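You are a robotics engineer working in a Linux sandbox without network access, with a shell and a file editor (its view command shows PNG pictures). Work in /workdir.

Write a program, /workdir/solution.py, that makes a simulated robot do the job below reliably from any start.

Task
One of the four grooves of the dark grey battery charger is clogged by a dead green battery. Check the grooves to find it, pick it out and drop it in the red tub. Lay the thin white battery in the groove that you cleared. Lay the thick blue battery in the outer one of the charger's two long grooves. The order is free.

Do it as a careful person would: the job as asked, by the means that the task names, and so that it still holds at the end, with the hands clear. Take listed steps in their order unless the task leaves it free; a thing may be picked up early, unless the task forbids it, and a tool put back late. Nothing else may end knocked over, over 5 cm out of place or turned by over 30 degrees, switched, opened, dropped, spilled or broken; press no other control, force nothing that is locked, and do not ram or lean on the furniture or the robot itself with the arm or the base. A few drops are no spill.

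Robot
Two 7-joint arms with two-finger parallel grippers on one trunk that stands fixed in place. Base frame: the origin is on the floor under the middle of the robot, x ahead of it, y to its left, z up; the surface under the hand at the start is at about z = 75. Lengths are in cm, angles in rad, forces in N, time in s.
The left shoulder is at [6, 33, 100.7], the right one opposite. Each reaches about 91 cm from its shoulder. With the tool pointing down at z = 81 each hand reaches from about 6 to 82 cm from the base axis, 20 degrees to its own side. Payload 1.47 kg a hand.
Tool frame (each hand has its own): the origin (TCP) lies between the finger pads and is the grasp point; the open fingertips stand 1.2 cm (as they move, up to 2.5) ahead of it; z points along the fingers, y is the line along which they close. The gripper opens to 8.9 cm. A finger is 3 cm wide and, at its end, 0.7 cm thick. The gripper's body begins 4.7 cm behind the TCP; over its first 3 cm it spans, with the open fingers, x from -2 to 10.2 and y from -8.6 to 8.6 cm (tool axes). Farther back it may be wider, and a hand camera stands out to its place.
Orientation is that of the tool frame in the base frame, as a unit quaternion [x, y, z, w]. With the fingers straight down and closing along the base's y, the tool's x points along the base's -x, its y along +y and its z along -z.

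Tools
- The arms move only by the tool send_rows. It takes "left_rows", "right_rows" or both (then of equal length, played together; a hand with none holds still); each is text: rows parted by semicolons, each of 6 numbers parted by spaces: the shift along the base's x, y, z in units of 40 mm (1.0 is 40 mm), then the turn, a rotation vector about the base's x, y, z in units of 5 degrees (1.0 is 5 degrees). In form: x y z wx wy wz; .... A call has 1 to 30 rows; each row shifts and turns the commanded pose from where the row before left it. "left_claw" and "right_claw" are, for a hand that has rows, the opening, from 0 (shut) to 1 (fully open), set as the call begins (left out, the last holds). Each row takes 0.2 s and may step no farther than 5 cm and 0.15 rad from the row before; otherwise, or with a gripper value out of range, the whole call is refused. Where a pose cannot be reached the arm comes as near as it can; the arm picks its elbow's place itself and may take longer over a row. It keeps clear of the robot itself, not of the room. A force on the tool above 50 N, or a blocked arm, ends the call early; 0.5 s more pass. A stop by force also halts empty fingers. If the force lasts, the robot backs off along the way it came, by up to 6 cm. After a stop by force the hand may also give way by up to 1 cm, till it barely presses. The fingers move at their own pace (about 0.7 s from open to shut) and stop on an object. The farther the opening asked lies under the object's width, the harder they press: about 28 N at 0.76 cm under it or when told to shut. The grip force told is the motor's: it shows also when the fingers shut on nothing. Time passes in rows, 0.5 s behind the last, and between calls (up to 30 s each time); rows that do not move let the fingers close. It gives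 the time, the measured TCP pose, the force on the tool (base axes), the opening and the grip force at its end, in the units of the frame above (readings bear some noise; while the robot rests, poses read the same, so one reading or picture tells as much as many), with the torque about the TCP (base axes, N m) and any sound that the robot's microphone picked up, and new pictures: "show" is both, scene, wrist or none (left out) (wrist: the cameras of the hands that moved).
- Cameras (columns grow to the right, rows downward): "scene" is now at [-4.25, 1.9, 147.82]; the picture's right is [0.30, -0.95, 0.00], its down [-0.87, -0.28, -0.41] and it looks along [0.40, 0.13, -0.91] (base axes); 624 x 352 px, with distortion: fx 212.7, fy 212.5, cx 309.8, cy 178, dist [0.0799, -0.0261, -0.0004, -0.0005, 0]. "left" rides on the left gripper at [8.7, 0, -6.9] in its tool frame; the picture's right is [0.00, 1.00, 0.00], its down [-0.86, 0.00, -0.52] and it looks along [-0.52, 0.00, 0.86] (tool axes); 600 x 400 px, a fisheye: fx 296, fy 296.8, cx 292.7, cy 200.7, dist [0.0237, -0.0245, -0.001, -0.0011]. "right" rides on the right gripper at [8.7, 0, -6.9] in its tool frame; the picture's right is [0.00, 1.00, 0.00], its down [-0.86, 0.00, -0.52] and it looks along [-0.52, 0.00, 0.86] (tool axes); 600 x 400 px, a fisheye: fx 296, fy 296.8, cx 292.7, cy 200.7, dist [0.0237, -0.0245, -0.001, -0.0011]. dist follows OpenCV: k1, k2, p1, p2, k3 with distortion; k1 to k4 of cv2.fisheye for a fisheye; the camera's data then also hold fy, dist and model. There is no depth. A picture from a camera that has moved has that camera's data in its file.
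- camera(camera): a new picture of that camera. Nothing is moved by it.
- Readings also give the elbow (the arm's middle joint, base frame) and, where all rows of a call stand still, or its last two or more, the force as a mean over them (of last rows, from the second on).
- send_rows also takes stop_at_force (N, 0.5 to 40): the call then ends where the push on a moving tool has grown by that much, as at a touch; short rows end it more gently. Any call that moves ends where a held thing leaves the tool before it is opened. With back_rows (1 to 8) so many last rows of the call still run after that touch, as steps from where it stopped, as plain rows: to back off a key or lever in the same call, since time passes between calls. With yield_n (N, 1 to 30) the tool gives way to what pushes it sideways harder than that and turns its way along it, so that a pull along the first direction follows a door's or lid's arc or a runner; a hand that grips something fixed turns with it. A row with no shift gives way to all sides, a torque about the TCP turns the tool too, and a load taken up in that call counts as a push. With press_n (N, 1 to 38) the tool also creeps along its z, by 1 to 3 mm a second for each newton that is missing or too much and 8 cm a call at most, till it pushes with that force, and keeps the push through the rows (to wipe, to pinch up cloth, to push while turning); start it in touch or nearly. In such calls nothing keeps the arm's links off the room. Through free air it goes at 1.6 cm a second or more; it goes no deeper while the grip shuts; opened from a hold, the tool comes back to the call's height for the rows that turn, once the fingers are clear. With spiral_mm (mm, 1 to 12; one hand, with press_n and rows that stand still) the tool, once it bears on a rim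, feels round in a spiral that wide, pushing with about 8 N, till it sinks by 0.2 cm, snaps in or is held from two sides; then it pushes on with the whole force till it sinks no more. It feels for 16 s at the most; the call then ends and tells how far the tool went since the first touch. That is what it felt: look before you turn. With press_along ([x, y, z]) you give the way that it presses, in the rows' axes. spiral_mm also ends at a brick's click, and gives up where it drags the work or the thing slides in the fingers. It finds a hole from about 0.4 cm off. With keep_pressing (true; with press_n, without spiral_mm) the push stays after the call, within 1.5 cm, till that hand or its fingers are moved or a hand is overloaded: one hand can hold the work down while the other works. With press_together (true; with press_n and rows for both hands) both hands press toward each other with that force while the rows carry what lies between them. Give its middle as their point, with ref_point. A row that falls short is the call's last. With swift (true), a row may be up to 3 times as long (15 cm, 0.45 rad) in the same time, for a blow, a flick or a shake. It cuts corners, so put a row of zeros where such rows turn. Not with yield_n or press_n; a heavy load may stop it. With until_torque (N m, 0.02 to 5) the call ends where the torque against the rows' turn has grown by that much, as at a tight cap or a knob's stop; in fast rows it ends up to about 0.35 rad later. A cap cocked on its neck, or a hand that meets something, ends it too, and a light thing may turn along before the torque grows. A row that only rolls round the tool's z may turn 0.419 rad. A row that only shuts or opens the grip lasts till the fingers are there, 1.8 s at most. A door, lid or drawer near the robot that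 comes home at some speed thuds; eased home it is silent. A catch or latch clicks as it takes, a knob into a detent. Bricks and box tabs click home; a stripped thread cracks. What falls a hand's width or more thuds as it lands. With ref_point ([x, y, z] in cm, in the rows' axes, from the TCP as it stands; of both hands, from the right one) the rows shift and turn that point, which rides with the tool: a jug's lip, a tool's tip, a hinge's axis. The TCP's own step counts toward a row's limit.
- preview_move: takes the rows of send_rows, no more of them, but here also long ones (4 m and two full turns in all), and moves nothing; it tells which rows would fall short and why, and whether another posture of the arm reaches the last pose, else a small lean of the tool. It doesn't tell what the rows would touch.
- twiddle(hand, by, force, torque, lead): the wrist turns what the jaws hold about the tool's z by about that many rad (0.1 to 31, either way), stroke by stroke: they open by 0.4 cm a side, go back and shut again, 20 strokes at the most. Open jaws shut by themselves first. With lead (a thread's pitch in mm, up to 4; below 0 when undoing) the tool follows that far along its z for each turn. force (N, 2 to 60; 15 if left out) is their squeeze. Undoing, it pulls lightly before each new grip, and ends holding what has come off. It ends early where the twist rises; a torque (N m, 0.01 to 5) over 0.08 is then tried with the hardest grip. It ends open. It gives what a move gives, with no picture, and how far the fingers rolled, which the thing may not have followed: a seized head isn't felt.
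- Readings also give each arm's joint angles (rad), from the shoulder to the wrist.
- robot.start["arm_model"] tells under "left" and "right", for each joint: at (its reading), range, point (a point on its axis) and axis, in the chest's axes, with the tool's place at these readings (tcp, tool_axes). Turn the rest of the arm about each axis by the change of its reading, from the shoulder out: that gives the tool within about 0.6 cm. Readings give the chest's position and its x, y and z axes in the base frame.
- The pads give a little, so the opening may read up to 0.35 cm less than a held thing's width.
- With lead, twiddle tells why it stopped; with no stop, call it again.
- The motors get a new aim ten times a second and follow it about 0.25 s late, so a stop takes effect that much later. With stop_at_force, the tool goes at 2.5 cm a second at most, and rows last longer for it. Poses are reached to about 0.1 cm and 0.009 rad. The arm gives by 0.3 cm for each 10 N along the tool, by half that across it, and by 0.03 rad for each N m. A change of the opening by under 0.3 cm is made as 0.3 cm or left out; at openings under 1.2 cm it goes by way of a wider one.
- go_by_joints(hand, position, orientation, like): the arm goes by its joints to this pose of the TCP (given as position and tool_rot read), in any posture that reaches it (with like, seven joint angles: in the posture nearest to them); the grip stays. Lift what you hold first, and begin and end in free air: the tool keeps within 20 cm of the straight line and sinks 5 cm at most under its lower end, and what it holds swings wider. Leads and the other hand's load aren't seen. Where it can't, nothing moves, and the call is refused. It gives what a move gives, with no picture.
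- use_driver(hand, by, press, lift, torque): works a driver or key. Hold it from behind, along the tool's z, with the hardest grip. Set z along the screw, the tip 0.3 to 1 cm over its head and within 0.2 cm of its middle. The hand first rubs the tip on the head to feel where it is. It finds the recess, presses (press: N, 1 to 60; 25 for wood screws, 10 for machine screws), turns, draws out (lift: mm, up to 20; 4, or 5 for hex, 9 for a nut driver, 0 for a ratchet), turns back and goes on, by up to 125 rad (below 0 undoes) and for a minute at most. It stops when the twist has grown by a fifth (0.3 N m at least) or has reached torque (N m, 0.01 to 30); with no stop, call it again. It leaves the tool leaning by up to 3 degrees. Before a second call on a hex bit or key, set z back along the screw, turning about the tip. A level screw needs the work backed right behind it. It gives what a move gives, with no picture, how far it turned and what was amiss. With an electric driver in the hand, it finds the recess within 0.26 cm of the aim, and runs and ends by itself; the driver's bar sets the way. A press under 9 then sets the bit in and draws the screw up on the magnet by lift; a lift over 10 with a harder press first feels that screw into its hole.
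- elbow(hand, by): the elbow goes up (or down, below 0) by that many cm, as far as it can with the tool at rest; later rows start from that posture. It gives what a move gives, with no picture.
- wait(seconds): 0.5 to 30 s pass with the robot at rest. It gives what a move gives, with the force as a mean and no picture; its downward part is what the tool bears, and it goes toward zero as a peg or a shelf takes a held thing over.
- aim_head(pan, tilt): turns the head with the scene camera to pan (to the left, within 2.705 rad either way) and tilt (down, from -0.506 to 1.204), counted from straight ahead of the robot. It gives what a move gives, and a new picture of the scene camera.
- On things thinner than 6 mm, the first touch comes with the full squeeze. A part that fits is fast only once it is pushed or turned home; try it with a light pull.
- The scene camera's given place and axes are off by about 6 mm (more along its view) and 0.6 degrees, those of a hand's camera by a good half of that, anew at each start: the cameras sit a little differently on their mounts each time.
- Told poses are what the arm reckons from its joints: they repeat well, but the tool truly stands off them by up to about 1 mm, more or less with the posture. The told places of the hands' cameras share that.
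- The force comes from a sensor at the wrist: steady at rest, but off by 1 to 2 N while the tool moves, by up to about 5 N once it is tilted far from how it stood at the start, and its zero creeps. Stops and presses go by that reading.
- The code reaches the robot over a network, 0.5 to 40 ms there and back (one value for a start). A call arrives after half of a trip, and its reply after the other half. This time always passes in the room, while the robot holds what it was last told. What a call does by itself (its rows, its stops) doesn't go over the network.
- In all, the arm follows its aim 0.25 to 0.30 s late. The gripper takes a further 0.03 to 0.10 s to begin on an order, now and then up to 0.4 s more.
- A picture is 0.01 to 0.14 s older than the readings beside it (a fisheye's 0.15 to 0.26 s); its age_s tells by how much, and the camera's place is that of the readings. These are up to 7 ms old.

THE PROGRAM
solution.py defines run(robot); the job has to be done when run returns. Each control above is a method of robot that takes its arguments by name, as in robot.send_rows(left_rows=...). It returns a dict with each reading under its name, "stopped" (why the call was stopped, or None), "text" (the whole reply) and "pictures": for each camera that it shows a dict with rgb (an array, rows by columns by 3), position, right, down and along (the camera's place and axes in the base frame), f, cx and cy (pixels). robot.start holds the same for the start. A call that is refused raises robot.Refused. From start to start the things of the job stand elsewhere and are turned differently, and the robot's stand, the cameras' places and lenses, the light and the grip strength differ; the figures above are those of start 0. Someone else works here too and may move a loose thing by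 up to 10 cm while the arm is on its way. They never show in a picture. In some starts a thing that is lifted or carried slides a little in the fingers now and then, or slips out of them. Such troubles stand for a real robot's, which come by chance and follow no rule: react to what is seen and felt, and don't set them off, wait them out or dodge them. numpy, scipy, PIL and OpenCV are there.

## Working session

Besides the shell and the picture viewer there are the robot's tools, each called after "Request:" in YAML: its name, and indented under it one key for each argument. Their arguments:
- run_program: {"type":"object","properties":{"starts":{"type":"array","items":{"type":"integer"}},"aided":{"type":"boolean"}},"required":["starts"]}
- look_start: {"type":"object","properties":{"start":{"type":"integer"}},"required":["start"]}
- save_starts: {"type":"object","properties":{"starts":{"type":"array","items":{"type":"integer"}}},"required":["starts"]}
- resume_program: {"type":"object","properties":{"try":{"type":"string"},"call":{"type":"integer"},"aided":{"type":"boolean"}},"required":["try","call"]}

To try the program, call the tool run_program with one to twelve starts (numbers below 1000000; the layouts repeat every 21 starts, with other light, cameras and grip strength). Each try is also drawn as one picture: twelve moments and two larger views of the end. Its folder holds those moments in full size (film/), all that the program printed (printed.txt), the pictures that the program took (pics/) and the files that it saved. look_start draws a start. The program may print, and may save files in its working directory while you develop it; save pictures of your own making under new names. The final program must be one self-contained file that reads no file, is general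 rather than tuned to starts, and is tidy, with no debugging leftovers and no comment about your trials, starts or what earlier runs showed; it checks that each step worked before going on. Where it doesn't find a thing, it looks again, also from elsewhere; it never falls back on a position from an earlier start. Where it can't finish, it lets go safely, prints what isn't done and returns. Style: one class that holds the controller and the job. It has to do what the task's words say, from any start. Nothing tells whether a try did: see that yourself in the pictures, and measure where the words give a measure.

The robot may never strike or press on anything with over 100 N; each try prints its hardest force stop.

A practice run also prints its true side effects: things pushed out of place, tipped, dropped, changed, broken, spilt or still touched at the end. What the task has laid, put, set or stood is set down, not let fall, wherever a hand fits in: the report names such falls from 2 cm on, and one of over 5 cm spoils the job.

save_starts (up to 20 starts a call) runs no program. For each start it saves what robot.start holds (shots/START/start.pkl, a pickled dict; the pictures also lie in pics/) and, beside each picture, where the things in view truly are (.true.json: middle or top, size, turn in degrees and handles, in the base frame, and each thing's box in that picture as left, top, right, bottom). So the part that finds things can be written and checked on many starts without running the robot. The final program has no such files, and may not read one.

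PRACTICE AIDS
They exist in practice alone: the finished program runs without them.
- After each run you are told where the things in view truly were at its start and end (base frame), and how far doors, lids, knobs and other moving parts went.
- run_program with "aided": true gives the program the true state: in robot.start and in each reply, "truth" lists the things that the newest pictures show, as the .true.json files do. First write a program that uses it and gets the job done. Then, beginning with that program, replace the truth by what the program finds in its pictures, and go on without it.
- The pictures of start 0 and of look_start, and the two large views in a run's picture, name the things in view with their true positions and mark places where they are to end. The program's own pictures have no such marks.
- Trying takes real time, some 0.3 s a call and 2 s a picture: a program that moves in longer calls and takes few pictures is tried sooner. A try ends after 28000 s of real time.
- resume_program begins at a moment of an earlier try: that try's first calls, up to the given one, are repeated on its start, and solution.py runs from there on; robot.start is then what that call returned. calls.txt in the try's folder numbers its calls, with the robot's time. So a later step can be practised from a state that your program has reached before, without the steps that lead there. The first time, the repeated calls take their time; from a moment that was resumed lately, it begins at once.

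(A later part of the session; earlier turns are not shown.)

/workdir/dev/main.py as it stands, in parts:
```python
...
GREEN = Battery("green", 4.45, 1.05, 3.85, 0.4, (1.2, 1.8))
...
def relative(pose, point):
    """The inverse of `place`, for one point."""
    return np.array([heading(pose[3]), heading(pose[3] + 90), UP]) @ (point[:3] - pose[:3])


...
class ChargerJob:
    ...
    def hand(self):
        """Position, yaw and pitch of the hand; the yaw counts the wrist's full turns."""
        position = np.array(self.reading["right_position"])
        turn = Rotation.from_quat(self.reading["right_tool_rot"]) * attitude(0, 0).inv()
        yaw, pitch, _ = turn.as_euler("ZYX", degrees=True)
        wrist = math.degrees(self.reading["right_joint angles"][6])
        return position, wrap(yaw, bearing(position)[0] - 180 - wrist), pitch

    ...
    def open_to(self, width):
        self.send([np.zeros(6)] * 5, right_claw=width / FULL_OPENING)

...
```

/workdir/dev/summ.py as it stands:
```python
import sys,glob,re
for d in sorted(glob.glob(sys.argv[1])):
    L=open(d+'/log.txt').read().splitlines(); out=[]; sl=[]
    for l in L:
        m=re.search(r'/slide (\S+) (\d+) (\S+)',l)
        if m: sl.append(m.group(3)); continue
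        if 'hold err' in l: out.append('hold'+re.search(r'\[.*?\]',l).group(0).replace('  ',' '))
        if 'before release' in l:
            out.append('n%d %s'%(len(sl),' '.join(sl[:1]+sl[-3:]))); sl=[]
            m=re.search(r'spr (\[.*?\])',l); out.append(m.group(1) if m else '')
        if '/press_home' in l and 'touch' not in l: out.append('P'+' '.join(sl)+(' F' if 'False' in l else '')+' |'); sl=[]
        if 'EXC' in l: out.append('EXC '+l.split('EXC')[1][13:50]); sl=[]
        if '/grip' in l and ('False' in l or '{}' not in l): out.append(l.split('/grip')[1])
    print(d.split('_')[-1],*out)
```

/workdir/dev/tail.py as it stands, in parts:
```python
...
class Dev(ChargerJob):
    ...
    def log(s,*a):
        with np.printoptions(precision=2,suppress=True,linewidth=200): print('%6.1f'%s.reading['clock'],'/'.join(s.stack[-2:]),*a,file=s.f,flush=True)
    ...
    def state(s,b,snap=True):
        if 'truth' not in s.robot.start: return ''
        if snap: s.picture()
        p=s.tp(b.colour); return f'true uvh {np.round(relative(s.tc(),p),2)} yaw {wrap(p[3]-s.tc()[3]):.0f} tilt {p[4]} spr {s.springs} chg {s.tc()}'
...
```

Request:
run_program:
  starts: [49,50,51,52,53,55]

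```text
start 49: the program ran to its end; ended at 281 s after 141 calls; force stops 0; side effects: none; picture: runs/024_start49/film.png
truly, at the start (base frame, cm): alkaline AAA battery middle [60.0, -12.0, 78.1], turned 2.0 degrees; tub for used batteries top [33.2, 26.1, 75.2], turned 159.0 degrees; rechargeable AAA battery middle [28.3, -11.5, 75.5], turned -43.0 degrees; charger's right small bay top [59.9, -11.7, 76.8], turned -93.0 degrees; lithium battery middle [35.9, 11.2, 75.8], turned -142.0 degrees; charger's left big bay top [59.5, -0.2, 76.8], turned -93.0 degrees; tub for used batteries middle [33.2, 26.1, 78.5], turned 159.0 degrees; tray for rechargeables middle [60.0, -25.0, 75.7], turned -94.0 degrees; battery spring middle [56.1, -4.1, 77.7], slid to -0.0 (shut 0.0, open 0.3); battery charger middle [57.0, -5.8, 76.7], turned -93.0 degrees; battery spring middle [54.9, 10.6, 77.7], slid to -0.0 (shut 0.0, open 0.3); tray for lithium batteries middle [70.5, -24.0, 75.9], turned -87.0 degrees; battery tester middle [56.0, 8.8, 76.7], turned -86.0 degrees
truly, at the end (base frame, cm): alkaline AAA battery middle [33.1, 25.8, 75.7], turned -115.0 degrees; tub for used batteries top [33.2, 26.1, 75.2], turned 159.0 degrees; rechargeable AAA battery middle [60.1, -11.7, 77.3], turned -3.0 degrees; charger's right small bay top [60.0, -11.7, 76.8], turned -93.0 degrees; lithium battery middle [59.6, -0.2, 77.6], turned -3.0 degrees; charger's left big bay top [59.5, -0.2, 76.8], turned -93.0 degrees; battery spring middle [58.0, -8.1, 77.4], slid to -0.0 (shut 0.0, open 0.3); battery spring middle [56.1, -4.1, 77.7], slid to -0.0 (shut 0.0, open 0.3); tray for rechargeables middle [60.0, -25.0, 75.7], turned -94.0 degrees; battery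 charger middle [57.0, -5.8, 76.7], turned -93.0 degrees; battery spring middle [56.2, -0.1, 77.7], slid to 0.19 (shut 0.0, open 0.3); tray for lithium batteries middle [70.5, -24.0, 75.9], turned -87.0 degrees; battery spring middle [57.2, 6.8, 77.4], slid to -0.0 (shut 0.0, open 0.3); battery spring middle [54.9, 10.6, 77.7], slid to -0.0 (shut 0.0, open 0.3); battery tester middle [56.0, 8.8, 76.7], turned -86.0 degrees; plus key middle [32.7, 84.9, 76.9], slid to -0.0 (shut 0.0, open 0.1)
truly, parts that move: battery spring slides from 0 (shut) to 3 (open) mm: -0 at the start, -0 to 2.2 on the way, -0 at the end; plus key slides from 0 (shut) to 1 (open) mm: -0 at the start, -0 to -0 on the way, -0 at the end; minus key slides from 0 (shut) to 1 (open) mm: -0 at the start, -0 to -0 on the way, -0 at the end
t 281.1 pics 28

start 50: the program ran to its end; ended at 271 s after 132 calls; force stops 0; side effects: none; picture: runs/024_start50/film.png
truly, at the start (base frame, cm): alkaline AAA battery middle [60.0, -17.0, 78.1], turned 2.0 degrees; tub for used batteries top [38.7, 7.3, 75.2], turned 82.0 degrees; rechargeable AAA battery middle [33.1, -15.3, 75.5], turned -103.0 degrees; charger's right small bay top [59.9, -16.7, 76.8], turned -93.0 degrees; lithium battery middle [28.9, -9.0, 75.8], turned -90.0 degrees; charger's left big bay top [59.5, -5.2, 76.8], turned -93.0 degrees; tub for used batteries middle [38.7, 7.3, 78.5], turned 82.0 degrees; battery tester middle [56.0, 3.8, 76.7], turned -86.0 degrees; battery charger middle [57.0, -10.8, 76.7], turned -93.0 degrees; tray for rechargeables middle [60.0, -30.0, 75.7], turned -94.0 degrees; eraser middle [71.0, 4.5, 75.6], turned -65.0 degrees
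truly, at the end (base frame, cm): alkaline AAA battery middle [39.1, 7.1, 75.7], turned -130.0 degrees; tub for used batteries top [38.7, 7.3, 75.2], turned 82.0 degrees; rechargeable AAA battery middle [60.1, -16.6, 77.3], turned -3.0 degrees; charger's right small bay top [60.0, -16.7, 76.8], turned -93.0 degrees; lithium battery middle [59.6, -5.1, 77.6], turned -3.0 degrees; charger's left big bay top [59.5, -5.2, 76.8], turned -93.0 degrees; battery spring middle [58.0, -13.1, 77.4], slid to -0.0 (shut 0.0, open 0.3); battery spring middle [56.1, -9.1, 77.7], slid to -0.0 (shut 0.0, open 0.3); battery charger middle [57.0, -10.8, 76.7], turned -93.0 degrees; battery spring middle [56.1, -5.1, 77.7], slid to 0.19 (shut 0.0, open 0.3); tray for rechargeables middle [60.0, -30.0, 75.7], turned -94.0 degrees; battery spring middle [57.2, 1.8, 77.4], slid to -0.0 (shut 0.0, open 0.3); battery spring middle [54.9, 5.6, 77.7], slid to -0.0 (shut 0.0, open 0.3); tub for used batteries middle [38.7, 7.3, 78.5], turned 82.0 degrees; battery tester middle [56.0, 3.8, 76.7], turned -86.0 degrees; tray for lithium batteries middle [70.5, -29.0, 75.9], turned -87.0 degrees
truly, parts that move: battery spring slides from 0 (shut) to 3 (open) mm: -0 at the start, -0 to 2.1 on the way, -0 at the end
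t 270.9 pics 27

start 51: the program ran to its end; ended at 286 s after 140 calls; force stops 0; side effects: none; picture: runs/024_start51/film.png
truly, at the start (base frame, cm): alkaline AAA battery middle [60.0, -22.0, 78.1], turned 2.0 degrees; tub for used batteries top [45.6, 24.7, 75.2], turned -42.0 degrees; rechargeable AAA battery middle [29.7, -25.7, 75.5], turned -111.0 degrees; charger's right small bay top [59.9, -21.7, 76.8], turned -93.0 degrees; lithium battery middle [34.2, -6.9, 75.8], turned -76.0 degrees; charger's left big bay top [59.5, -10.2, 76.8], turned -93.0 degrees; tub for used batteries middle [45.6, 24.7, 78.5], turned -42.0 degrees; battery spring middle [54.9, 0.6, 77.7], slid to -0.0 (shut 0.0, open 0.3); battery tester middle [56.0, -1.2, 76.7], turned -86.0 degrees; eraser middle [71.0, -0.5, 75.6], turned -65.0 degrees; battery charger middle [57.0, -15.8, 76.7], turned -93.0 degrees; tray for rechargeables middle [60.0, -35.0, 75.7], turned -94.0 degrees
truly, at the end (base frame, cm): alkaline AAA battery middle [46.0, 24.2, 75.7], turned -133.0 degrees; tub for used batteries top [45.6, 24.7, 75.2], turned -42.0 degrees; rechargeable AAA battery middle [60.1, -21.6, 77.3], turned -3.0 degrees; charger's right small bay top [60.0, -21.7, 76.8], turned -93.0 degrees; lithium battery middle [59.6, -10.2, 77.6], turned -3.0 degrees; charger's left big bay top [59.5, -10.3, 76.8], turned -93.0 degrees; battery spring middle [56.1, -14.1, 77.7], slid to -0.0 (shut 0.0, open 0.3); battery spring middle [56.2, -10.1, 77.7], slid to 0.19 (shut 0.0, open 0.3); battery charger middle [57.0, -15.8, 76.7], turned -93.0 degrees; battery spring middle [57.2, -3.2, 77.4], slid to -0.0 (shut 0.0, open 0.3); battery spring middle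 [54.9, 0.6, 77.7], slid to -0.0 (shut 0.0, open 0.3); battery tester middle [56.0, -1.2, 76.7], turned -86.0 degrees; tray for rechargeables middle [60.0, -35.0, 75.7], turned -94.0 degrees; plus key middle [32.7, 74.9, 76.9], slid to -0.0 (shut 0.0, open 0.1); battery cover middle [31.7, 75.0, 75.1], slid to 0.0 (shut 0.0, open 5.4); gold remote middle [33.5, 78.2, 75.9], turned -28.0 degrees
truly, parts that move: battery spring slides from 0 (shut) to 3 (open) mm: -0 at the start, -0 to 2 on the way, -0 at the end; plus key slides from 0 (shut) to 1 (open) mm: -0 at the start, -0 to -0 on the way, -0 at the end; battery cover slides from 0 (shut) to 54 (open) mm: 0 at the start, 0 to 0 on the way, 0 at the end; minus key slides from 0 (shut) to 1 (open) mm: -0 at the start, -0 to -0 on the way, -0 at the end; timer key slides from 0 (shut) to 1 (open) mm: -0 at the start, -0 to -0 on the way, -0 at the end; clean key slides from 0 (shut) to 1 (open) mm: -0 at the start, -0 to -0 on the way, -0 at the end; lock key slides from 0 (shut) to 1 (open) mm: -0 at the start, -0 to -0 on the way, -0 at the end
t 285.5 pics 30

start 52: the program ran to its end; ended at 294 s after 142 calls; force stops 0; side effects: none; picture: runs/024_start52/film.png
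truly, at the start (base frame, cm): alkaline AAA battery middle [65.0, -17.0, 78.1], turned 2.0 degrees; tub for used batteries top [32.6, 11.1, 75.2], turned 8.0 degrees; rechargeable AAA battery middle [52.5, -16.7, 75.5], turned -104.0 degrees; charger's right small bay top [64.9, -16.7, 76.8], turned -93.0 degrees; lithium battery middle [40.3, -7.0, 75.8], turned 72.0 degrees; charger's left big bay top [64.5, -5.2, 76.8], turned -93.0 degrees; tub for used batteries middle [32.6, 11.1, 78.5], turned 8.0 degrees; battery charger middle [62.0, -10.8, 76.7], turned -93.0 degrees; tray for rechargeables middle [65.0, -30.0, 75.7], turned -94.0 degrees; battery tester middle [61.0, 3.8, 76.7], turned -86.0 degrees
truly, at the end (base frame, cm): alkaline AAA battery middle [32.5, 11.0, 75.7], turned -121.0 degrees; tub for used batteries top [32.6, 11.1, 75.2], turned 8.0 degrees; rechargeable AAA battery middle [65.1, -16.6, 77.3], turned -3.0 degrees; charger's right small bay top [65.0, -16.7, 76.8], turned -93.0 degrees; lithium battery middle [64.6, -5.1, 77.6], turned -3.0 degrees; charger's left big bay top [64.5, -5.2, 76.8], turned -93.0 degrees; battery spring middle [61.1, -9.1, 77.7], slid to -0.0 (shut 0.0, open 0.3); battery spring middle [63.0, -13.1, 77.4], slid to -0.0 (shut 0.0, open 0.3); battery charger middle [62.0, -10.8, 76.7], turned -93.0 degrees; battery spring middle [61.1, -5.1, 77.7], slid to 0.19 (shut 0.0, open 0.3); tray for rechargeables middle [65.0, -30.0, 75.7], turned -94.0 degrees; battery spring middle [62.2, 1.8, 77.4], slid to -0.0 (shut 0.0, open 0.3); battery spring middle [59.9, 5.6, 77.7], slid to -0.0 (shut 0.0, open 0.3); battery tester middle [61.0, 3.8, 76.7], turned -86.0 degrees; minus key middle [36.1, 80.8, 76.9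], slid to -0.0 (shut 0.0, open 0.1); plus key middle [37.7, 79.9, 76.9], slid to -0.0 (shut 0.0, open 0.1)
truly, parts that move: minus key slides from 0 (shut) to 1 (open) mm: -0 at the start, -0 to -0 on the way, -0 at the end; plus key slides from 0 (shut) to 1 (open) mm: -0 at the start, -0 to -0 on the way, -0 at the end; battery spring slides from 0 (shut) to 3 (open) mm: -0 at the start, -0 to 2 on the way, -0 at the end
t 293.5 pics 27

start 53: the program ran to its end; ended at 342 s after 162 calls; force stops 0; side effects: none; picture: runs/024_start53/film.png
truly, at the start (base frame, cm): alkaline AAA battery middle [60.0, -22.0, 78.1], turned 2.0 degrees; tub for used batteries top [29.2, 1.1, 75.2], turned 60.0 degrees; rechargeable AAA battery middle [31.5, -27.8, 75.5], turned 148.0 degrees; charger's right small bay top [59.9, -21.7, 76.8], turned -93.0 degrees; lithium battery middle [30.3, -14.3, 75.8], turned 144.0 degrees; charger's left big bay top [59.5, -10.2, 76.8], turned -93.0 degrees; tub for used batteries middle [29.2, 1.1, 78.5], turned 60.0 degrees; tray for rechargeables middle [60.0, -35.0, 75.7], turned -94.0 degrees; battery spring middle [54.9, 0.6, 77.7], slid to -0.0 (shut 0.0, open 0.3); battery spring middle [56.1, -14.1, 77.7], slid to -0.0 (shut 0.0, open 0.3); tray for lithium batteries middle [70.5, -34.0, 75.9], turned -87.0 degrees; battery charger middle [57.0, -15.8, 76.7], turned -93.0 degrees
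truly, at the end (base frame, cm): alkaline AAA battery middle [29.5, 0.9, 75.7], turned -126.0 degrees; tub for used batteries top [29.2, 1.1, 75.2], turned 60.0 degrees; rechargeable AAA battery middle [60.0, -21.6, 77.3], turned -3.0 degrees; charger's right small bay top [59.9, -21.7, 76.8], turned -93.0 degrees; lithium battery middle [59.6, -10.1, 77.6], turned -3.0 degrees; charger's left big bay top [59.5, -10.3, 76.8], turned -93.0 degrees; battery spring middle [56.1, -14.1, 77.7], slid to -0.0 (shut 0.0, open 0.3); battery spring middle [58.0, -18.1, 77.4], slid to -0.0 (shut 0.0, open 0.3); battery spring middle [56.1, -10.1, 77.7], slid to 0.19 (shut 0.0, open 0.3); battery charger middle [57.0, -15.8, 76.7], turned -93.0 degrees; battery spring middle [57.2, -3.2, 77.4], slid to -0.0 (shut 0.0, open 0.3); battery spring middle [54.9, 0.6, 77.7], slid to -0.0 (shut 0.0, open 0.3); battery tester middle [56.0, -1.2, 76.7], turned -86.0 degrees; tray for rechargeables middle [60.0, -35.0, 75.7], turned -94.0 degrees; tub for used batteries middle [29.2, 1.1, 78.5], turned 60.0 degrees; tray for lithium batteries middle [70.5, -34.0, 75.9], turned -87.0 degrees
truly, parts that move: battery spring slides from 0 (shut) to 3 (open) mm: -0 at the start, -0 to 1.9 on the way, -0 at the end; minus key slides from 0 (shut) to 1 (open) mm: -0 at the start, -0 to -0 on the way, -0 at the end; plus key slides from 0 (shut) to 1 (open) mm: -0 at the start, -0 to -0 on the way, -0 at the end; timer key slides from 0 (shut) to 1 (open) mm: -0 at the start, -0 to -0 on the way, -0 at the end; clean key slides from 0 (shut) to 1 (open) mm: -0 at the start, -0 to -0 on the way, -0 at the end; lock key slides from 0 (shut) to 1 (open) mm: -0 at the start, -0 to -0 on the way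, -0 at the end; eco key slides from 0 (shut) to 1 (open) mm: -0 at the start, -0 to -0 on the way, -0 at the end; quiet key slides from 0 (shut) to 1 (open) mm: -0 at the start, -0 to -0 on the way, -0 at the end
White battery: it slipped out of the fingers.
t 341.7 pics 33

start 55: the program ran to its end; ended at 284 s after 140 calls; force stops 0; side effects: none; picture: runs/024_start55/film.png
truly, at the start (base frame, cm): alkaline AAA battery middle [60.0, -17.0, 78.1], turned 2.0 degrees; tub for used batteries top [42.4, 28.3, 75.2], turned -58.0 degrees; rechargeable AAA battery middle [40.0, -20.9, 75.5], turned 60.0 degrees; charger's right small bay top [59.9, -16.7, 76.8], turned -93.0 degrees; lithium battery middle [29.9, -6.8, 75.8], turned -19.0 degrees; charger's left big bay top [59.5, -5.2, 76.8], turned -93.0 degrees; tub for used batteries middle [42.4, 28.3, 78.5], turned -58.0 degrees; battery spring middle [54.9, 5.6, 77.7], slid to -0.0 (shut 0.0, open 0.3); tray for rechargeables middle [60.0, -30.0, 75.7], turned -94.0 degrees; battery charger middle [57.0, -10.8, 76.7], turned -93.0 degrees; battery tester middle [56.0, 3.8, 76.7], turned -86.0 degrees; tray for lithium batteries middle [70.5, -29.0, 75.9], turned -87.0 degrees
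truly, at the end (base frame, cm): alkaline AAA battery middle [42.4, 28.1, 75.7], turned -121.0 degrees; tub for used batteries top [42.4, 28.3, 75.2], turned -58.0 degrees; rechargeable AAA battery middle [60.0, -16.6, 77.3], turned -3.0 degrees; charger's right small bay top [60.0, -16.7, 76.8], turned -93.0 degrees; lithium battery middle [59.6, -5.2, 77.6], turned -3.0 degrees; charger's left big bay top [59.5, -5.2, 76.8], turned -93.0 degrees; battery spring middle [58.0, -13.1, 77.4], slid to -0.0 (shut 0.0, open 0.3); battery spring middle [56.1, -9.1, 77.7], slid to -0.0 (shut 0.0, open 0.3); battery charger middle [57.0, -10.8, 76.7], turned -93.0 degrees; battery spring middle [56.2, -5.1, 77.7], slid to 0.19 (shut 0.0, open 0.3); tray for rechargeables middle [60.0, -30.0, 75.7], turned -94.0 degrees; battery spring middle [57.2, 1.8, 77.4], slid to -0.0 (shut 0.0, open 0.3); battery spring middle [54.9, 5.6, 77.7], slid to -0.0 (shut 0.0, open 0.3); battery tester middle [56.0, 3.8, 76.7], turned -86.0 degrees; tray for lithium batteries middle [70.5, -29.0, 75.9], turned -87.0 degrees; minus key middle [31.1, 80.8, 76.9], slid to -0.0 (shut 0.0, open 0.1)
truly, parts that move: battery spring slides from 0 (shut) to 3 (open) mm: -0 at the start, -0 to 2 on the way, -0 at the end; minus key slides from 0 (shut) to 1 (open) mm: -0 at the start, -0 to -0 on the way, -0 at the end; plus key slides from 0 (shut) to 1 (open) mm: -0 at the start, -0 to -0 on the way, -0 at the end; fan key slides from 0 (shut) to 1 (open) mm: -0 at the start, -0 to -0 on the way, -0 at the end; mode key slides from 0 (shut) to 1 (open) mm: -0 at the start, -0 to -0 on the way, -0 at the end; power key slides from 0 (shut) to 1 (open) mm: -0 at the start, -0 to -0 on the way, -0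 at the end; battery cover slides from 0 (shut) to 54 (open) mm: 0 at the start, 0 to 0 on the way, 0 at the end
t 284.4 pics 28
```

```bash
cd /workdir && python3 dev/summ.py 'runs/024_*'; grep -v slide runs/024_start53/log.txt | cut -c1-220 | sed -n 8,50p; grep -h EXC runs/0{16,18,19,20,21}_*/log.txt | cut -c1-200
```

```text
start49 n12 0.56 0.20 -0.01 -0.03  P2.66 | n11 1.01 0.70 0.01 -0.04  P3.27 |
start50 n7 0.57 0.17 0.01 0.00  P2.69 | n9 0.80 0.55 0.09 -0.05  P3.27 |
start51 n9 0.45 0.20 -0.04 -0.05  P2.66 | n9 0.79 0.56 0.00 -0.04  P3.27 |
start52  False {} tips 1.06  True {'margin': 0.6} tips 0.21 n12 0.46 0.24 -0.01 -0.06  P2.64 | n10 0.60 0.34 -0.03 -0.03  P3.28 |
start53 EXC ('it slipped out of the fingers') [ 4 n10 0.42 0.20 0.00 -0.07  P2.68 | n11 0.64 0.45 -0.01 -0.06  P3.30 |
start55 n10 0.47 0.14 0.00 -0.04  P2.66 | n11 0.68 0.33 0.02 -0.01  P3.29 |
  92.4 discard/drop_in_tub None
  92.4 discard False
  95.1 discard/find green [  29.6     1.09   75.58 -125.73    0.  ] 
  96.6 discard/find_tub [ 29.27   1.18  75.05 -30.14]
  96.6 discard True
 100.8 load/sight_charger True [ 57.06 -15.77  75.05  -3.11] 
 125.1 load/find white [ 31.58 -27.78  75.58 148.21   0.  ] 
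 125.1 load/is_in_groove False
 141.8 pick/grip True {} tips 0.21
 143.8 load/pick True [ 31.58 -27.78  75.58 148.12   0.  ] hold [-0.04  0.    2.19] 1.04 
 149.3 hover_over_groove/carry EXC RuntimeError('it slipped out of the fingers') [ 45.35 -21.65  82.02 -22.15   0.07] [-0.13  0.06  0.41  2.45 -0.04  0.64 -2.44]
 156.0 recover None
 159.6 load/sight_charger True [ 57.06 -15.75  75.05  -3.17] 
 163.0 load/find white [ 44.86 -21.71  75.58 -31.42   0.  ] 
 163.0 load/is_in_groove False
 177.7 pick/grip True {} tips 0.21
 179.7 load/pick True [ 44.86 -21.74  75.58 -31.28   0.  ] hold [-0.04  0.    2.18] 1.04 
 183.8 hover_over_groove/sight_charger True [ 57.11 -15.73  75.05  -3.21] 
 190.4 insert/touch_down True h 5.46 [0.4, 0.3, 0.4]
 205.9 insert/release before release [-3.5, -0.8, 18.4] 
 211.2 load/insert None 
 211.2 load False
 218.8 load/sight_charger True [ 57.07 -15.78  75.05  -3.14] 
 220.5 load/find white [ 60.06 -21.55  77.77  -3.15   0.  ] 
 220.5 load/is_in_groove True
 233.9 press_home/touch_down True h 5.21 [0.2, -0.1, 0.9]
 238.2 load/press_home True 
 238.2 load True
 245.7 load/sight_charger True [ 57.08 -15.78  75.05  -3.08] 
 253.5 load/find blue [ 30.4  -14.26  75.88 143.56   0.  ] 
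 253.5 load/is_in_groove False
 271.1 pick/grip True {} tips 0.41
 272.8 load/pick True [ 30.38 -14.23  75.88 143.39   0.  ] hold [-0.06  0.    2.09] 1.61 
 281.7 hover_over_groove/sight_charger True [ 57.05 -15.74  75.05  -2.98] 
 287.8 insert/touch_down True h 6.11 [-0.1, -0.1, 0.5]
 304.9 insert/release before release [-1.5, -1.8, 8.1] 
 309.8 load/insert None 
 309.8 load False
 317.3 load/sight_charger True [ 57.07 -15.79  75.05  -3.14] 
 319.2 load/find blue [ 59.58 -10.01  78.08  -3.07   0.  ] 
 319.2 load/is_in_groove True
 331.1 press_home/touch_down True h 6.56 [-0.3, -0.3, 1.0]
 335.1 load/press_home True 
 157.9 load/press_home EXC RuntimeError('the charger is no longer in its place') [ 64.98 -16.74  83.24  -3.09   0.  ] [-0.14  0.69  0.53  1.56 -0.39  1.   -2.59]
 176.3 load/press_home EXC RuntimeError('the charger is no longer in its place') [ 65.03 -16.64  83.2   -2.64   0.34] [-0.18  0.71  0.59  1.55 -0.44  1.02 -2.57]
 264.1 hover_over_groove/carry EXC RuntimeError('it slipped out of the fingers') [ 49.65 -16.02  82.05 -29.18  -0.19] [-0.25  0.27  0.63  2.23 -0.24  0.7  -2.09]
 301.8 insert/hover_over_groove EXC RuntimeError('it slipped out of the fingers') [  59.36  -11.15   88.02 -176.45    9.87] [ 0.68  0.35 -0.29  1.91  0.07  0.73  0.3 ]
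 363.5 load/pick EXC RuntimeError('the arm cannot reach its place') [  78.59   -1.83   86.18 -154.68   17.13] [ 0.42  1.26 -0.09  0.45  0.11  1.13 -0.07]
 369.3 recover/go_to_rest EXC RuntimeError('the arm cannot reach its place') [  77.89   -2.15   92.44 -154.66   17.5 ] [ 0.4   1.19 -0.01  0.41  0.03  1.24 -0.04]
 376.1 load/pick EXC RuntimeError('the arm cannot reach its place') [  78.63   -1.8    86.21 -154.89   17.22] [ 0.4   1.25  0.01  0.47  0.01  1.12 -0.04]
 382.1 recover/go_to_rest EXC RuntimeError('the arm cannot reach its place') [  77.83   -2.12   92.2  -154.7    17.23] [ 0.41  1.2  -0.01  0.4   0.01  1.25 -0.04]
 389.4 load/pick EXC RuntimeError('the arm cannot reach its place') [  78.56   -1.84   86.25 -154.76   16.97] [ 0.4   1.27  0.03  0.43 -0.02  1.15 -0.03]
 395.4 recover/go_to_rest EXC RuntimeError('the arm cannot reach its place') [  77.75   -2.16   92.52 -154.87   17.3 ] [ 0.4   1.16  0.03  0.45 -0.02  1.23 -0.03]
 402.7 load/pick EXC RuntimeError('the arm cannot reach its place') [  78.62   -1.88   86.26 -154.97   17.06] [ 0.4   1.25  0.02  0.46 -0.02  1.13 -0.03]
 408.5 recover/go_to_rest EXC RuntimeError('the arm cannot reach its place') [  77.92   -2.12   92.26 -154.73   17.56] [ 0.4   1.19  0.01  0.41 -0.    1.24 -0.04]
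 156.0 insert/hover_over_groove EXC RuntimeError('it slipped out of the fingers') [ 55.72 -11.52  83.1   -3.32   0.12] [ 0.05  0.43  0.39  1.92 -0.21  0.83 -2.53]
```

View /workdir/runs/024_start53/film.png

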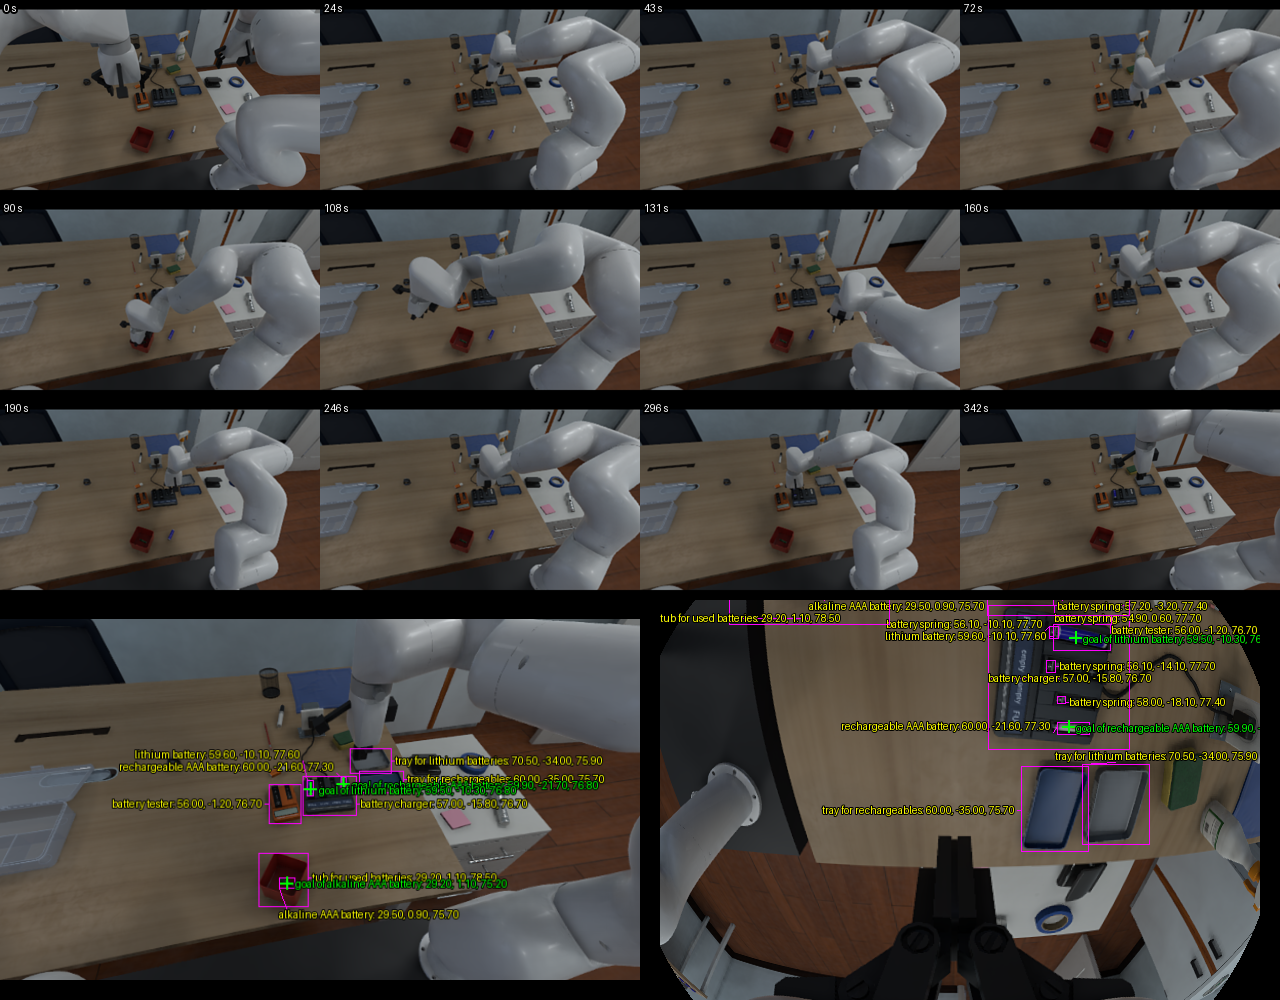

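```bash
cd /workdir && for d in runs/024_*; do echo $d $(grep -E 'load/find (white|blue)' $d/log.txt | sed -E 's/.*find (white|blue) \[ *([-0-9.]+) +([-0-9.]+).*/\1 \2 \3/' | tr '\n' ';'); done; sed -n 30,45p runs/020_start2/calls.txt | cut -c1-200; cat runs/021_start2/log.txt | cut -c1-200 | grep -v slide | head -40; cat dev/exp5.py
```

```text
runs/024_start49 white 28.37 -11.6;white 60.11 -11.85;blue 36.09 11.15;blue 59.6 -0.39;
runs/024_start50 white 33.16 -15.13;white 60.08 -16.35;blue 28.93 -8.8;blue 59.56 -4.78;
runs/024_start51 white 29.71 -25.69;white 60.02 -21.62;blue 34.19 -6.86;blue 59.52 -10.13;
runs/024_start52 white 52.41 -16.7;white 64.92 -16.74;blue 40.2 -7.09;blue 64.48 -5.24;
runs/024_start53 white 31.58 -27.78;white 44.86 -21.71;white 60.06 -21.55;blue 30.4 -14.26;blue 59.58 -10.01;
runs/024_start55 white 40.15 -21.03;white 60.12 -16.75;blue 30. -6.81;blue 59.65 -5.21;
30 56.1 s send_rows
31 58.8 s send_rows
32 58.8 s camera
33 61.1 s send_rows
34 65.4 s send_rows
35 67.3 s send_rows
36 70.1 s send_rows
37 73.9 s send_rows

def put(d,*a,**k):
    try: put_(d,*a,**k)
    except Exception as t: print('put',repr(t)[:80]); d.recover()
def put_(d,b,point,yaw,pitch=0,**way):
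    pose,view=d.find(b); pose=d.look_closely(b,pose,view); assert d.grip(b,pose,**way); d.rise_to(9)
    d.move_held(d.on_table(point,9)[:3],d.reachable_yaw(yaw,point),pitch); d.let_go(); d.rise_to(9); d.log('PUT',d.state(b))
def bring(d,b):
    for _ in range(3):
        try:
            pose,view=d.find(b); ok=d.pick(b,pose,view); d.set_down(); d.log('BROUGHT',ok,d.state(b)); print(b.colour,'brought',ok); return
        except d.troubles as t: print(t); d.recover()
def run(robot):
    d=Dev(robot); d.prepare(); C=d.charger
    put(d,WHITE,(60,27),-132,38); bring(d,WHITE)
    put(d,WHITE,(60,27),-132,38,turn=90); bring(d,WHITE)
    put(d,BLUE,(60,27),-132,38,turn=90); bring(d,BLUE)
    put(d,WHITE,place(C,-7.4,-2,0),C[3],turn=90,shift=-1.1); bring(d,WHITE)
    put(d,BLUE,place(C,-7.7,2,0),C[3],turn=90,shift=-1.1); bring(d,BLUE)
    put(d,WHITE,d.tub,-120); bring(d,WHITE)
    d.run()
```

```bash
cd /workdir && cat > dev/exp8.py <<'EOF'

class Chaos(Dev):
    def __init__(s,robot):
        super().__init__(robot); s.rng=np.random.default_rng(int(robot.start['pictures']['scene']['rgb'].sum())); s.dropped=set()
    def send(s,rows,**o):
        b=s.held
        if b and b not in s.dropped and not o and (s.stack[-1]=='hover_over_groove' or b==GREEN and s.stack[-1]=='carry' and abs(rows[0][2])<0.3):
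            s.dropped.add(b); n=max(1,round((len(rows)-2)*s.rng.uniform(0.3,1.0)))
            super().send(list(rows[:n])+[np.zeros(6)]*2)
            s.held=None; s.open_to(3.0); s.held=b
            s.log('DROPPED at',relative(s.charger,s.hand()[0]),s.state(b)); s.open_to(0)
        return super().send(rows,**o)
def run(robot):
    d=Chaos(robot); d.run(); print('t',d.reading['clock'],'pics',d.n)
EOF
cat dev/main.py dev/tail.py dev/exp8.py > solution.py
```

```text
(no output)
```

Request:
run_program:
  starts: [0,3,5,6]
  aided: true

```text
start 0: the program ran to its end; ended at 507 s after 247 calls; force stops 0; side effects: none; picture: runs/025_start0/film.png
truly, at the start (base frame, cm): alkaline AAA battery middle [60.0, -12.0, 78.1], turned 2.0 degrees; tub for used batteries top [26.8, 35.6, 75.2], turned 158.0 degrees; rechargeable AAA battery middle [39.5, -19.1, 75.5], turned 112.0 degrees; charger's right small bay top [59.9, -11.7, 76.8], turned -93.0 degrees; lithium battery middle [32.0, 2.1, 75.8], turned -119.0 degrees; charger's left big bay top [59.5, -0.2, 76.8], turned -93.0 degrees; battery spring middle [54.9, 10.6, 77.7], slid to -0.0 (shut 0.0, open 0.3); battery tester middle [56.0, 8.8, 76.7], turned -86.0 degrees; battery spring middle [56.1, -4.1, 77.7], slid to -0.0 (shut 0.0, open 0.3); battery charger middle [57.0, -5.8, 76.7], turned -93.0 degrees; tray for rechargeables middle [60.0, -25.0, 75.7], turned -94.0 degrees; tub for used batteries middle [26.8, 35.6, 78.5], turned 158.0 degrees; eraser middle [71.0, 9.5, 75.6], turned -65.0 degrees; tray for lithium batteries middle [70.5, -24.0, 75.9], turned -87.0 degrees
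truly, at the end (base frame, cm): alkaline AAA battery middle [27.2, 36.6, 75.7], turned -111.0 degrees; tub for used batteries top [26.8, 35.6, 75.2], turned 158.0 degrees; rechargeable AAA battery middle [60.1, -11.5, 77.3], turned -3.0 degrees; charger's right small bay top [60.0, -11.7, 76.8], turned -93.0 degrees; lithium battery middle [59.7, -0.1, 77.6], turned -3.0 degrees; charger's left big bay top [59.6, -0.2, 76.8], turned -93.0 degrees; battery spring middle [57.6, -11.5, 77.4], slid to 0.19 (shut 0.0, open 0.3); battery spring middle [58.0, -8.0, 77.4], slid to -0.0 (shut 0.0, open 0.3); tray for rechargeables middle [60.0, -25.0, 75.7], turned -94.0 degrees; battery spring middle [56.2, -4.0, 77.7], slid to -0.0 (shut 0.0, open 0.3); battery charger middle [57.0, -5.8, 76.7], turned -93.0 degrees; battery spring middle [56.2, 0.0, 77.7], slid to 0.19 (shut 0.0, open 0.3); tray for lithium batteries middle [70.5, -24.0, 75.9], turned -87.0 degrees; battery spring middle [57.2, 6.8, 77.4], slid to -0.0 (shut 0.0, open 0.3); battery spring middle [54.9, 10.6, 77.7], slid to -0.0 (shut 0.0, open 0.3); battery tester middle [56.0, 8.8, 76.7], turned -86.0 degrees
truly, parts that move: battery spring slides from 0 (shut) to 3 (open) mm: -0 at the start, -0 to 2 on the way, -0 at the end
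Green battery: it slipped out of the fingers.
White battery: it slipped out of the fingers.
Blue battery: it slipped out of the fingers.
t 507.2 pics 54

start 3: the program ran to its end; ended at 516 s after 260 calls; force stops 0; side effects: none; picture: runs/025_start3/film.png
truly, at the start (base frame, cm): alkaline AAA battery middle [60.0, -12.0, 78.1], turned 2.0 degrees; tub for used batteries top [35.7, 27.6, 75.2], turned -18.0 degrees; rechargeable AAA battery middle [33.4, -15.6, 75.5], turned 58.0 degrees; charger's right small bay top [59.9, -11.7, 76.8], turned -93.0 degrees; lithium battery middle [37.7, 3.8, 75.8], turned -87.0 degrees; charger's left big bay top [59.5, -0.2, 76.8], turned -93.0 degrees; battery tester middle [56.0, 8.8, 76.7], turned -86.0 degrees; tub for used batteries middle [35.7, 27.6, 78.5], turned -18.0 degrees; battery charger middle [57.0, -5.8, 76.7], turned -93.0 degrees; tray for rechargeables middle [60.0, -25.0, 75.7], turned -94.0 degrees; eraser middle [71.0, 9.5, 75.6], turned -65.0 degrees; tray for lithium batteries middle [70.5, -24.0, 75.9], turned -87.0 degrees
truly, at the end (base frame, cm): alkaline AAA battery middle [36.2, 28.2, 75.7], turned -114.0 degrees; tub for used batteries top [35.7, 27.6, 75.2], turned -18.0 degrees; rechargeable AAA battery middle [59.9, -11.5, 77.3], turned 178.0 degrees; charger's right small bay top [59.8, -11.6, 76.8], turned -92.0 degrees; lithium battery middle [59.2, -0.1, 77.6], turned -2.0 degrees; charger's left big bay top [59.1, -0.2, 76.8], turned -92.0 degrees; battery spring middle [57.8, -8.1, 77.4], slid to -0.0 (shut 0.0, open 0.3); battery spring middle [55.8, -4.1, 77.7], slid to -0.0 (shut 0.0, open 0.3); tray for rechargeables middle [60.0, -25.0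, 75.7], turned -94.0 degrees; battery charger middle [56.8, -5.8, 76.7], turned -92.0 degrees; battery spring middle [55.8, -0.1, 77.7], slid to 0.19 (shut 0.0, open 0.3); tray for lithium batteries middle [70.5, -24.0, 75.9], turned -87.0 degrees; battery spring middle [57.2, 6.8, 77.4], slid to -0.0 (shut 0.0, open 0.3); battery spring middle [54.9, 10.6, 77.7], slid to -0.0 (shut 0.0, open 0.3); battery tester middle [56.0, 8.8, 76.7], turned -86.0 degrees
truly, parts that move: battery spring slides from 0 (shut) to 3 (open) mm: -0 at the start, -0 to 1.9 on the way, -0 at the end
Green battery: it slipped out of the fingers.
White battery: it slipped out of the fingers.
Blue battery: it slipped out of the fingers.
t 515.9 pics 59

start 5: the program ran to its end; ended at 493 s after 235 calls; force stops 0; side effects: none; picture: runs/025_start5/film.png
truly, at the start (base frame, cm): alkaline AAA battery middle [65.0, -22.0, 78.1], turned 2.0 degrees; tub for used batteries top [30.6, 2.7, 75.2], turned -133.0 degrees; rechargeable AAA battery middle [43.1, -24.8, 75.5], turned 25.0 degrees; charger's right small bay top [64.9, -21.7, 76.8], turned -93.0 degrees; lithium battery middle [41.5, -14.1, 75.8], turned -165.0 degrees; charger's left big bay top [64.5, -10.2, 76.8], turned -93.0 degrees; tub for used batteries middle [30.6, 2.7, 78.5], turned -133.0 degrees; tray for rechargeables middle [65.0, -35.0, 75.7], turned -94.0 degrees; battery tester middle [61.0, -1.2, 76.7], turned -86.0 degrees; battery charger middle [62.0, -15.8, 76.7], turned -93.0 degrees; tray for lithium batteries middle [75.5, -34.0, 75.9], turned -87.0 degrees
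truly, at the end (base frame, cm): alkaline AAA battery middle [30.5, 2.8, 75.7], turned 56.0 degrees; tub for used batteries top [30.6, 2.7, 75.2], turned -133.0 degrees; rechargeable AAA battery middle [65.0, -21.6, 77.3], turned -3.0 degrees; charger's right small bay top [64.9, -21.7, 76.8], turned -93.0 degrees; lithium battery middle [64.6, -10.1, 77.6], turned -3.0 degrees; charger's left big bay top [64.5, -10.2, 76.8], turned -93.0 degrees; battery spring middle [61.1, -14.0, 77.7], slid to -0.0 (shut 0.0, open 0.3); battery spring middle [61.1, -10.0, 77.7], slid to 0.19 (shut 0.0, open 0.3); battery charger middle [62.0, -15.8, 76.7], turned -93.0 degrees; battery spring middle [62.2, -3.2, 77.4], slid to -0.0 (shut 0.0, open 0.3); battery spring middle [59.9, 0.6, 77.7], slid to -0.0 (shut 0.0, open 0.3); battery tester middle [61.0, -1.2, 76.7], turned -86.0 degrees; tub for used batteries middle [30.6, 2.7, 78.5], turned -133.0 degrees; tray for rechargeables middle [65.0, -35.0, 75.7], turned -94.0 degrees; minus key middle [36.1, 75.8, 76.9], slid to -0.0 (shut 0.0, open 0.1); plus key middle [37.7, 74.9, 76.9], slid to -0.0 (shut 0.0, open 0.1)
truly, parts that move: minus key slides from 0 (shut) to 1 (open) mm: -0 at the start, -0 to -0 on the way, -0 at the end; plus key slides from 0 (shut) to 1 (open) mm: -0 at the start, -0 to -0 on the way, -0 at the end; mode key slides from 0 (shut) to 1 (open) mm: -0 at the start, -0 to -0 on the way, -0 at the end; fan key slides from 0 (shut) to 1 (open) mm: -0 at the start, -0 to -0 on the way, -0 at the end; power key slides from 0 (shut) to 1 (open) mm: -0 at the start, -0 to -0 on the way, -0 at the end; battery spring slides from 0 (shut) to 3 (open) mm: -0 at the start, -0 to 1.9 on the way, -0 at the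 end; timer key slides from 0 (shut) to 1 (open) mm: -0 at the start, -0 to -0 on the way, -0 at the end; clean key slides from 0 (shut) to 1 (open) mm: -0 at the start, -0 to -0 on the way, -0 at the end
Green battery: it slipped out of the fingers.
White battery: it slipped out of the fingers.
Blue battery: it slipped out of the fingers.
t 493.2 pics 55

start 6: the program ran to its end; ended at 495 s after 242 calls; force stops 0; side effects: none; picture: runs/025_start6/film.png
truly, at the start (base frame, cm): alkaline AAA battery middle [60.0, -12.0, 78.1], turned 2.0 degrees; tub for used batteries top [27.8, 32.4, 75.2], turned -163.0 degrees; rechargeable AAA battery middle [31.7, -12.9, 75.5], turned 157.0 degrees; charger's right small bay top [59.9, -11.7, 76.8], turned -93.0 degrees; lithium battery middle [40.9, -3.0, 75.8], turned -24.0 degrees; charger's left big bay top [59.5, -0.2, 76.8], turned -93.0 degrees; tub for used batteries middle [27.8, 32.4, 78.5], turned -163.0 degrees; battery spring middle [56.1, -4.1, 77.7], slid to -0.0 (shut 0.0, open 0.3); battery tester middle [56.0, 8.8, 76.7], turned -86.0 degrees; battery charger middle [57.0, -5.8, 76.7], turned -93.0 degrees; tray for rechargeables middle [60.0, -25.0, 75.7], turned -94.0 degrees; tray for lithium batteries middle [70.5, -24.0, 75.9], turned -87.0 degrees; eraser middle [71.0, 9.5, 75.6], turned -65.0 degrees
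truly, at the end (base frame, cm): alkaline AAA battery middle [27.2, 32.3, 75.7], turned -105.0 degrees; tub for used batteries top [27.8, 32.4, 75.2], turned -163.0 degrees; rechargeable AAA battery middle [60.0, -11.7, 77.3], turned -3.0 degrees; charger's right small bay top [59.9, -11.7, 76.8], turned -93.0 degrees; lithium battery middle [59.6, -0.2, 77.6], turned -3.0 degrees; charger's left big bay top [59.5, -0.2, 76.8], turned -93.0 degrees; battery spring middle [57.9, -8.1, 77.4], slid to -0.0 (shut 0.0, open 0.3); battery spring middle [56.1, -4.1, 77.7], slid to -0.0 (shut 0.0, open 0.3); tray for rechargeables middle [60.0, -25.0, 75.7], turned -94.0 degrees; battery charger middle [57.0, -5.8, 76.7], turned -93.0 degrees; battery spring middle [56.2, 0.0, 77.7], slid to 0.19 (shut 0.0, open 0.3); tray for lithium batteries middle [70.5, -24.0, 75.9], turned -87.0 degrees; battery spring middle [57.2, 6.8, 77.4], slid to -0.0 (shut 0.0, open 0.3); battery spring middle [54.9, 10.6, 77.7], slid to -0.0 (shut 0.0, open 0.3); battery tester middle [56.0, 8.8, 76.7], turned -86.0 degrees; plus key middle [32.7, 84.9, 76.9], slid to -0.0 (shut 0.0, open 0.1)
truly, parts that move: battery spring slides from 0 (shut) to 3 (open) mm: -0 at the start, -0 to 2.2 on the way, -0 at the end; plus key slides from 0 (shut) to 1 (open) mm: -0 at the start, -0 to -0 on the way, -0 at the end; minus key slides from 0 (shut) to 1 (open) mm: -0 at the start, -0 to -0 on the way, -0 at the end; lock key slides from 0 (shut) to 1 (open) mm: -0 at the start, -0 to -0 on the way, -0 at the end; clean key slides from 0 (shut) to 1 (open) mm: -0 at the start, -0 to -0 on the way, -0 at the end; timer key slides from 0 (shut) to 1 (open) mm: -0 at the start, -0 to -0 on the way,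 -0 at the end
Green battery: it slipped out of the fingers.
White battery: it slipped out of the fingers.
Blue battery: it slipped out of the fingers.
t 495.3 pics 53
```

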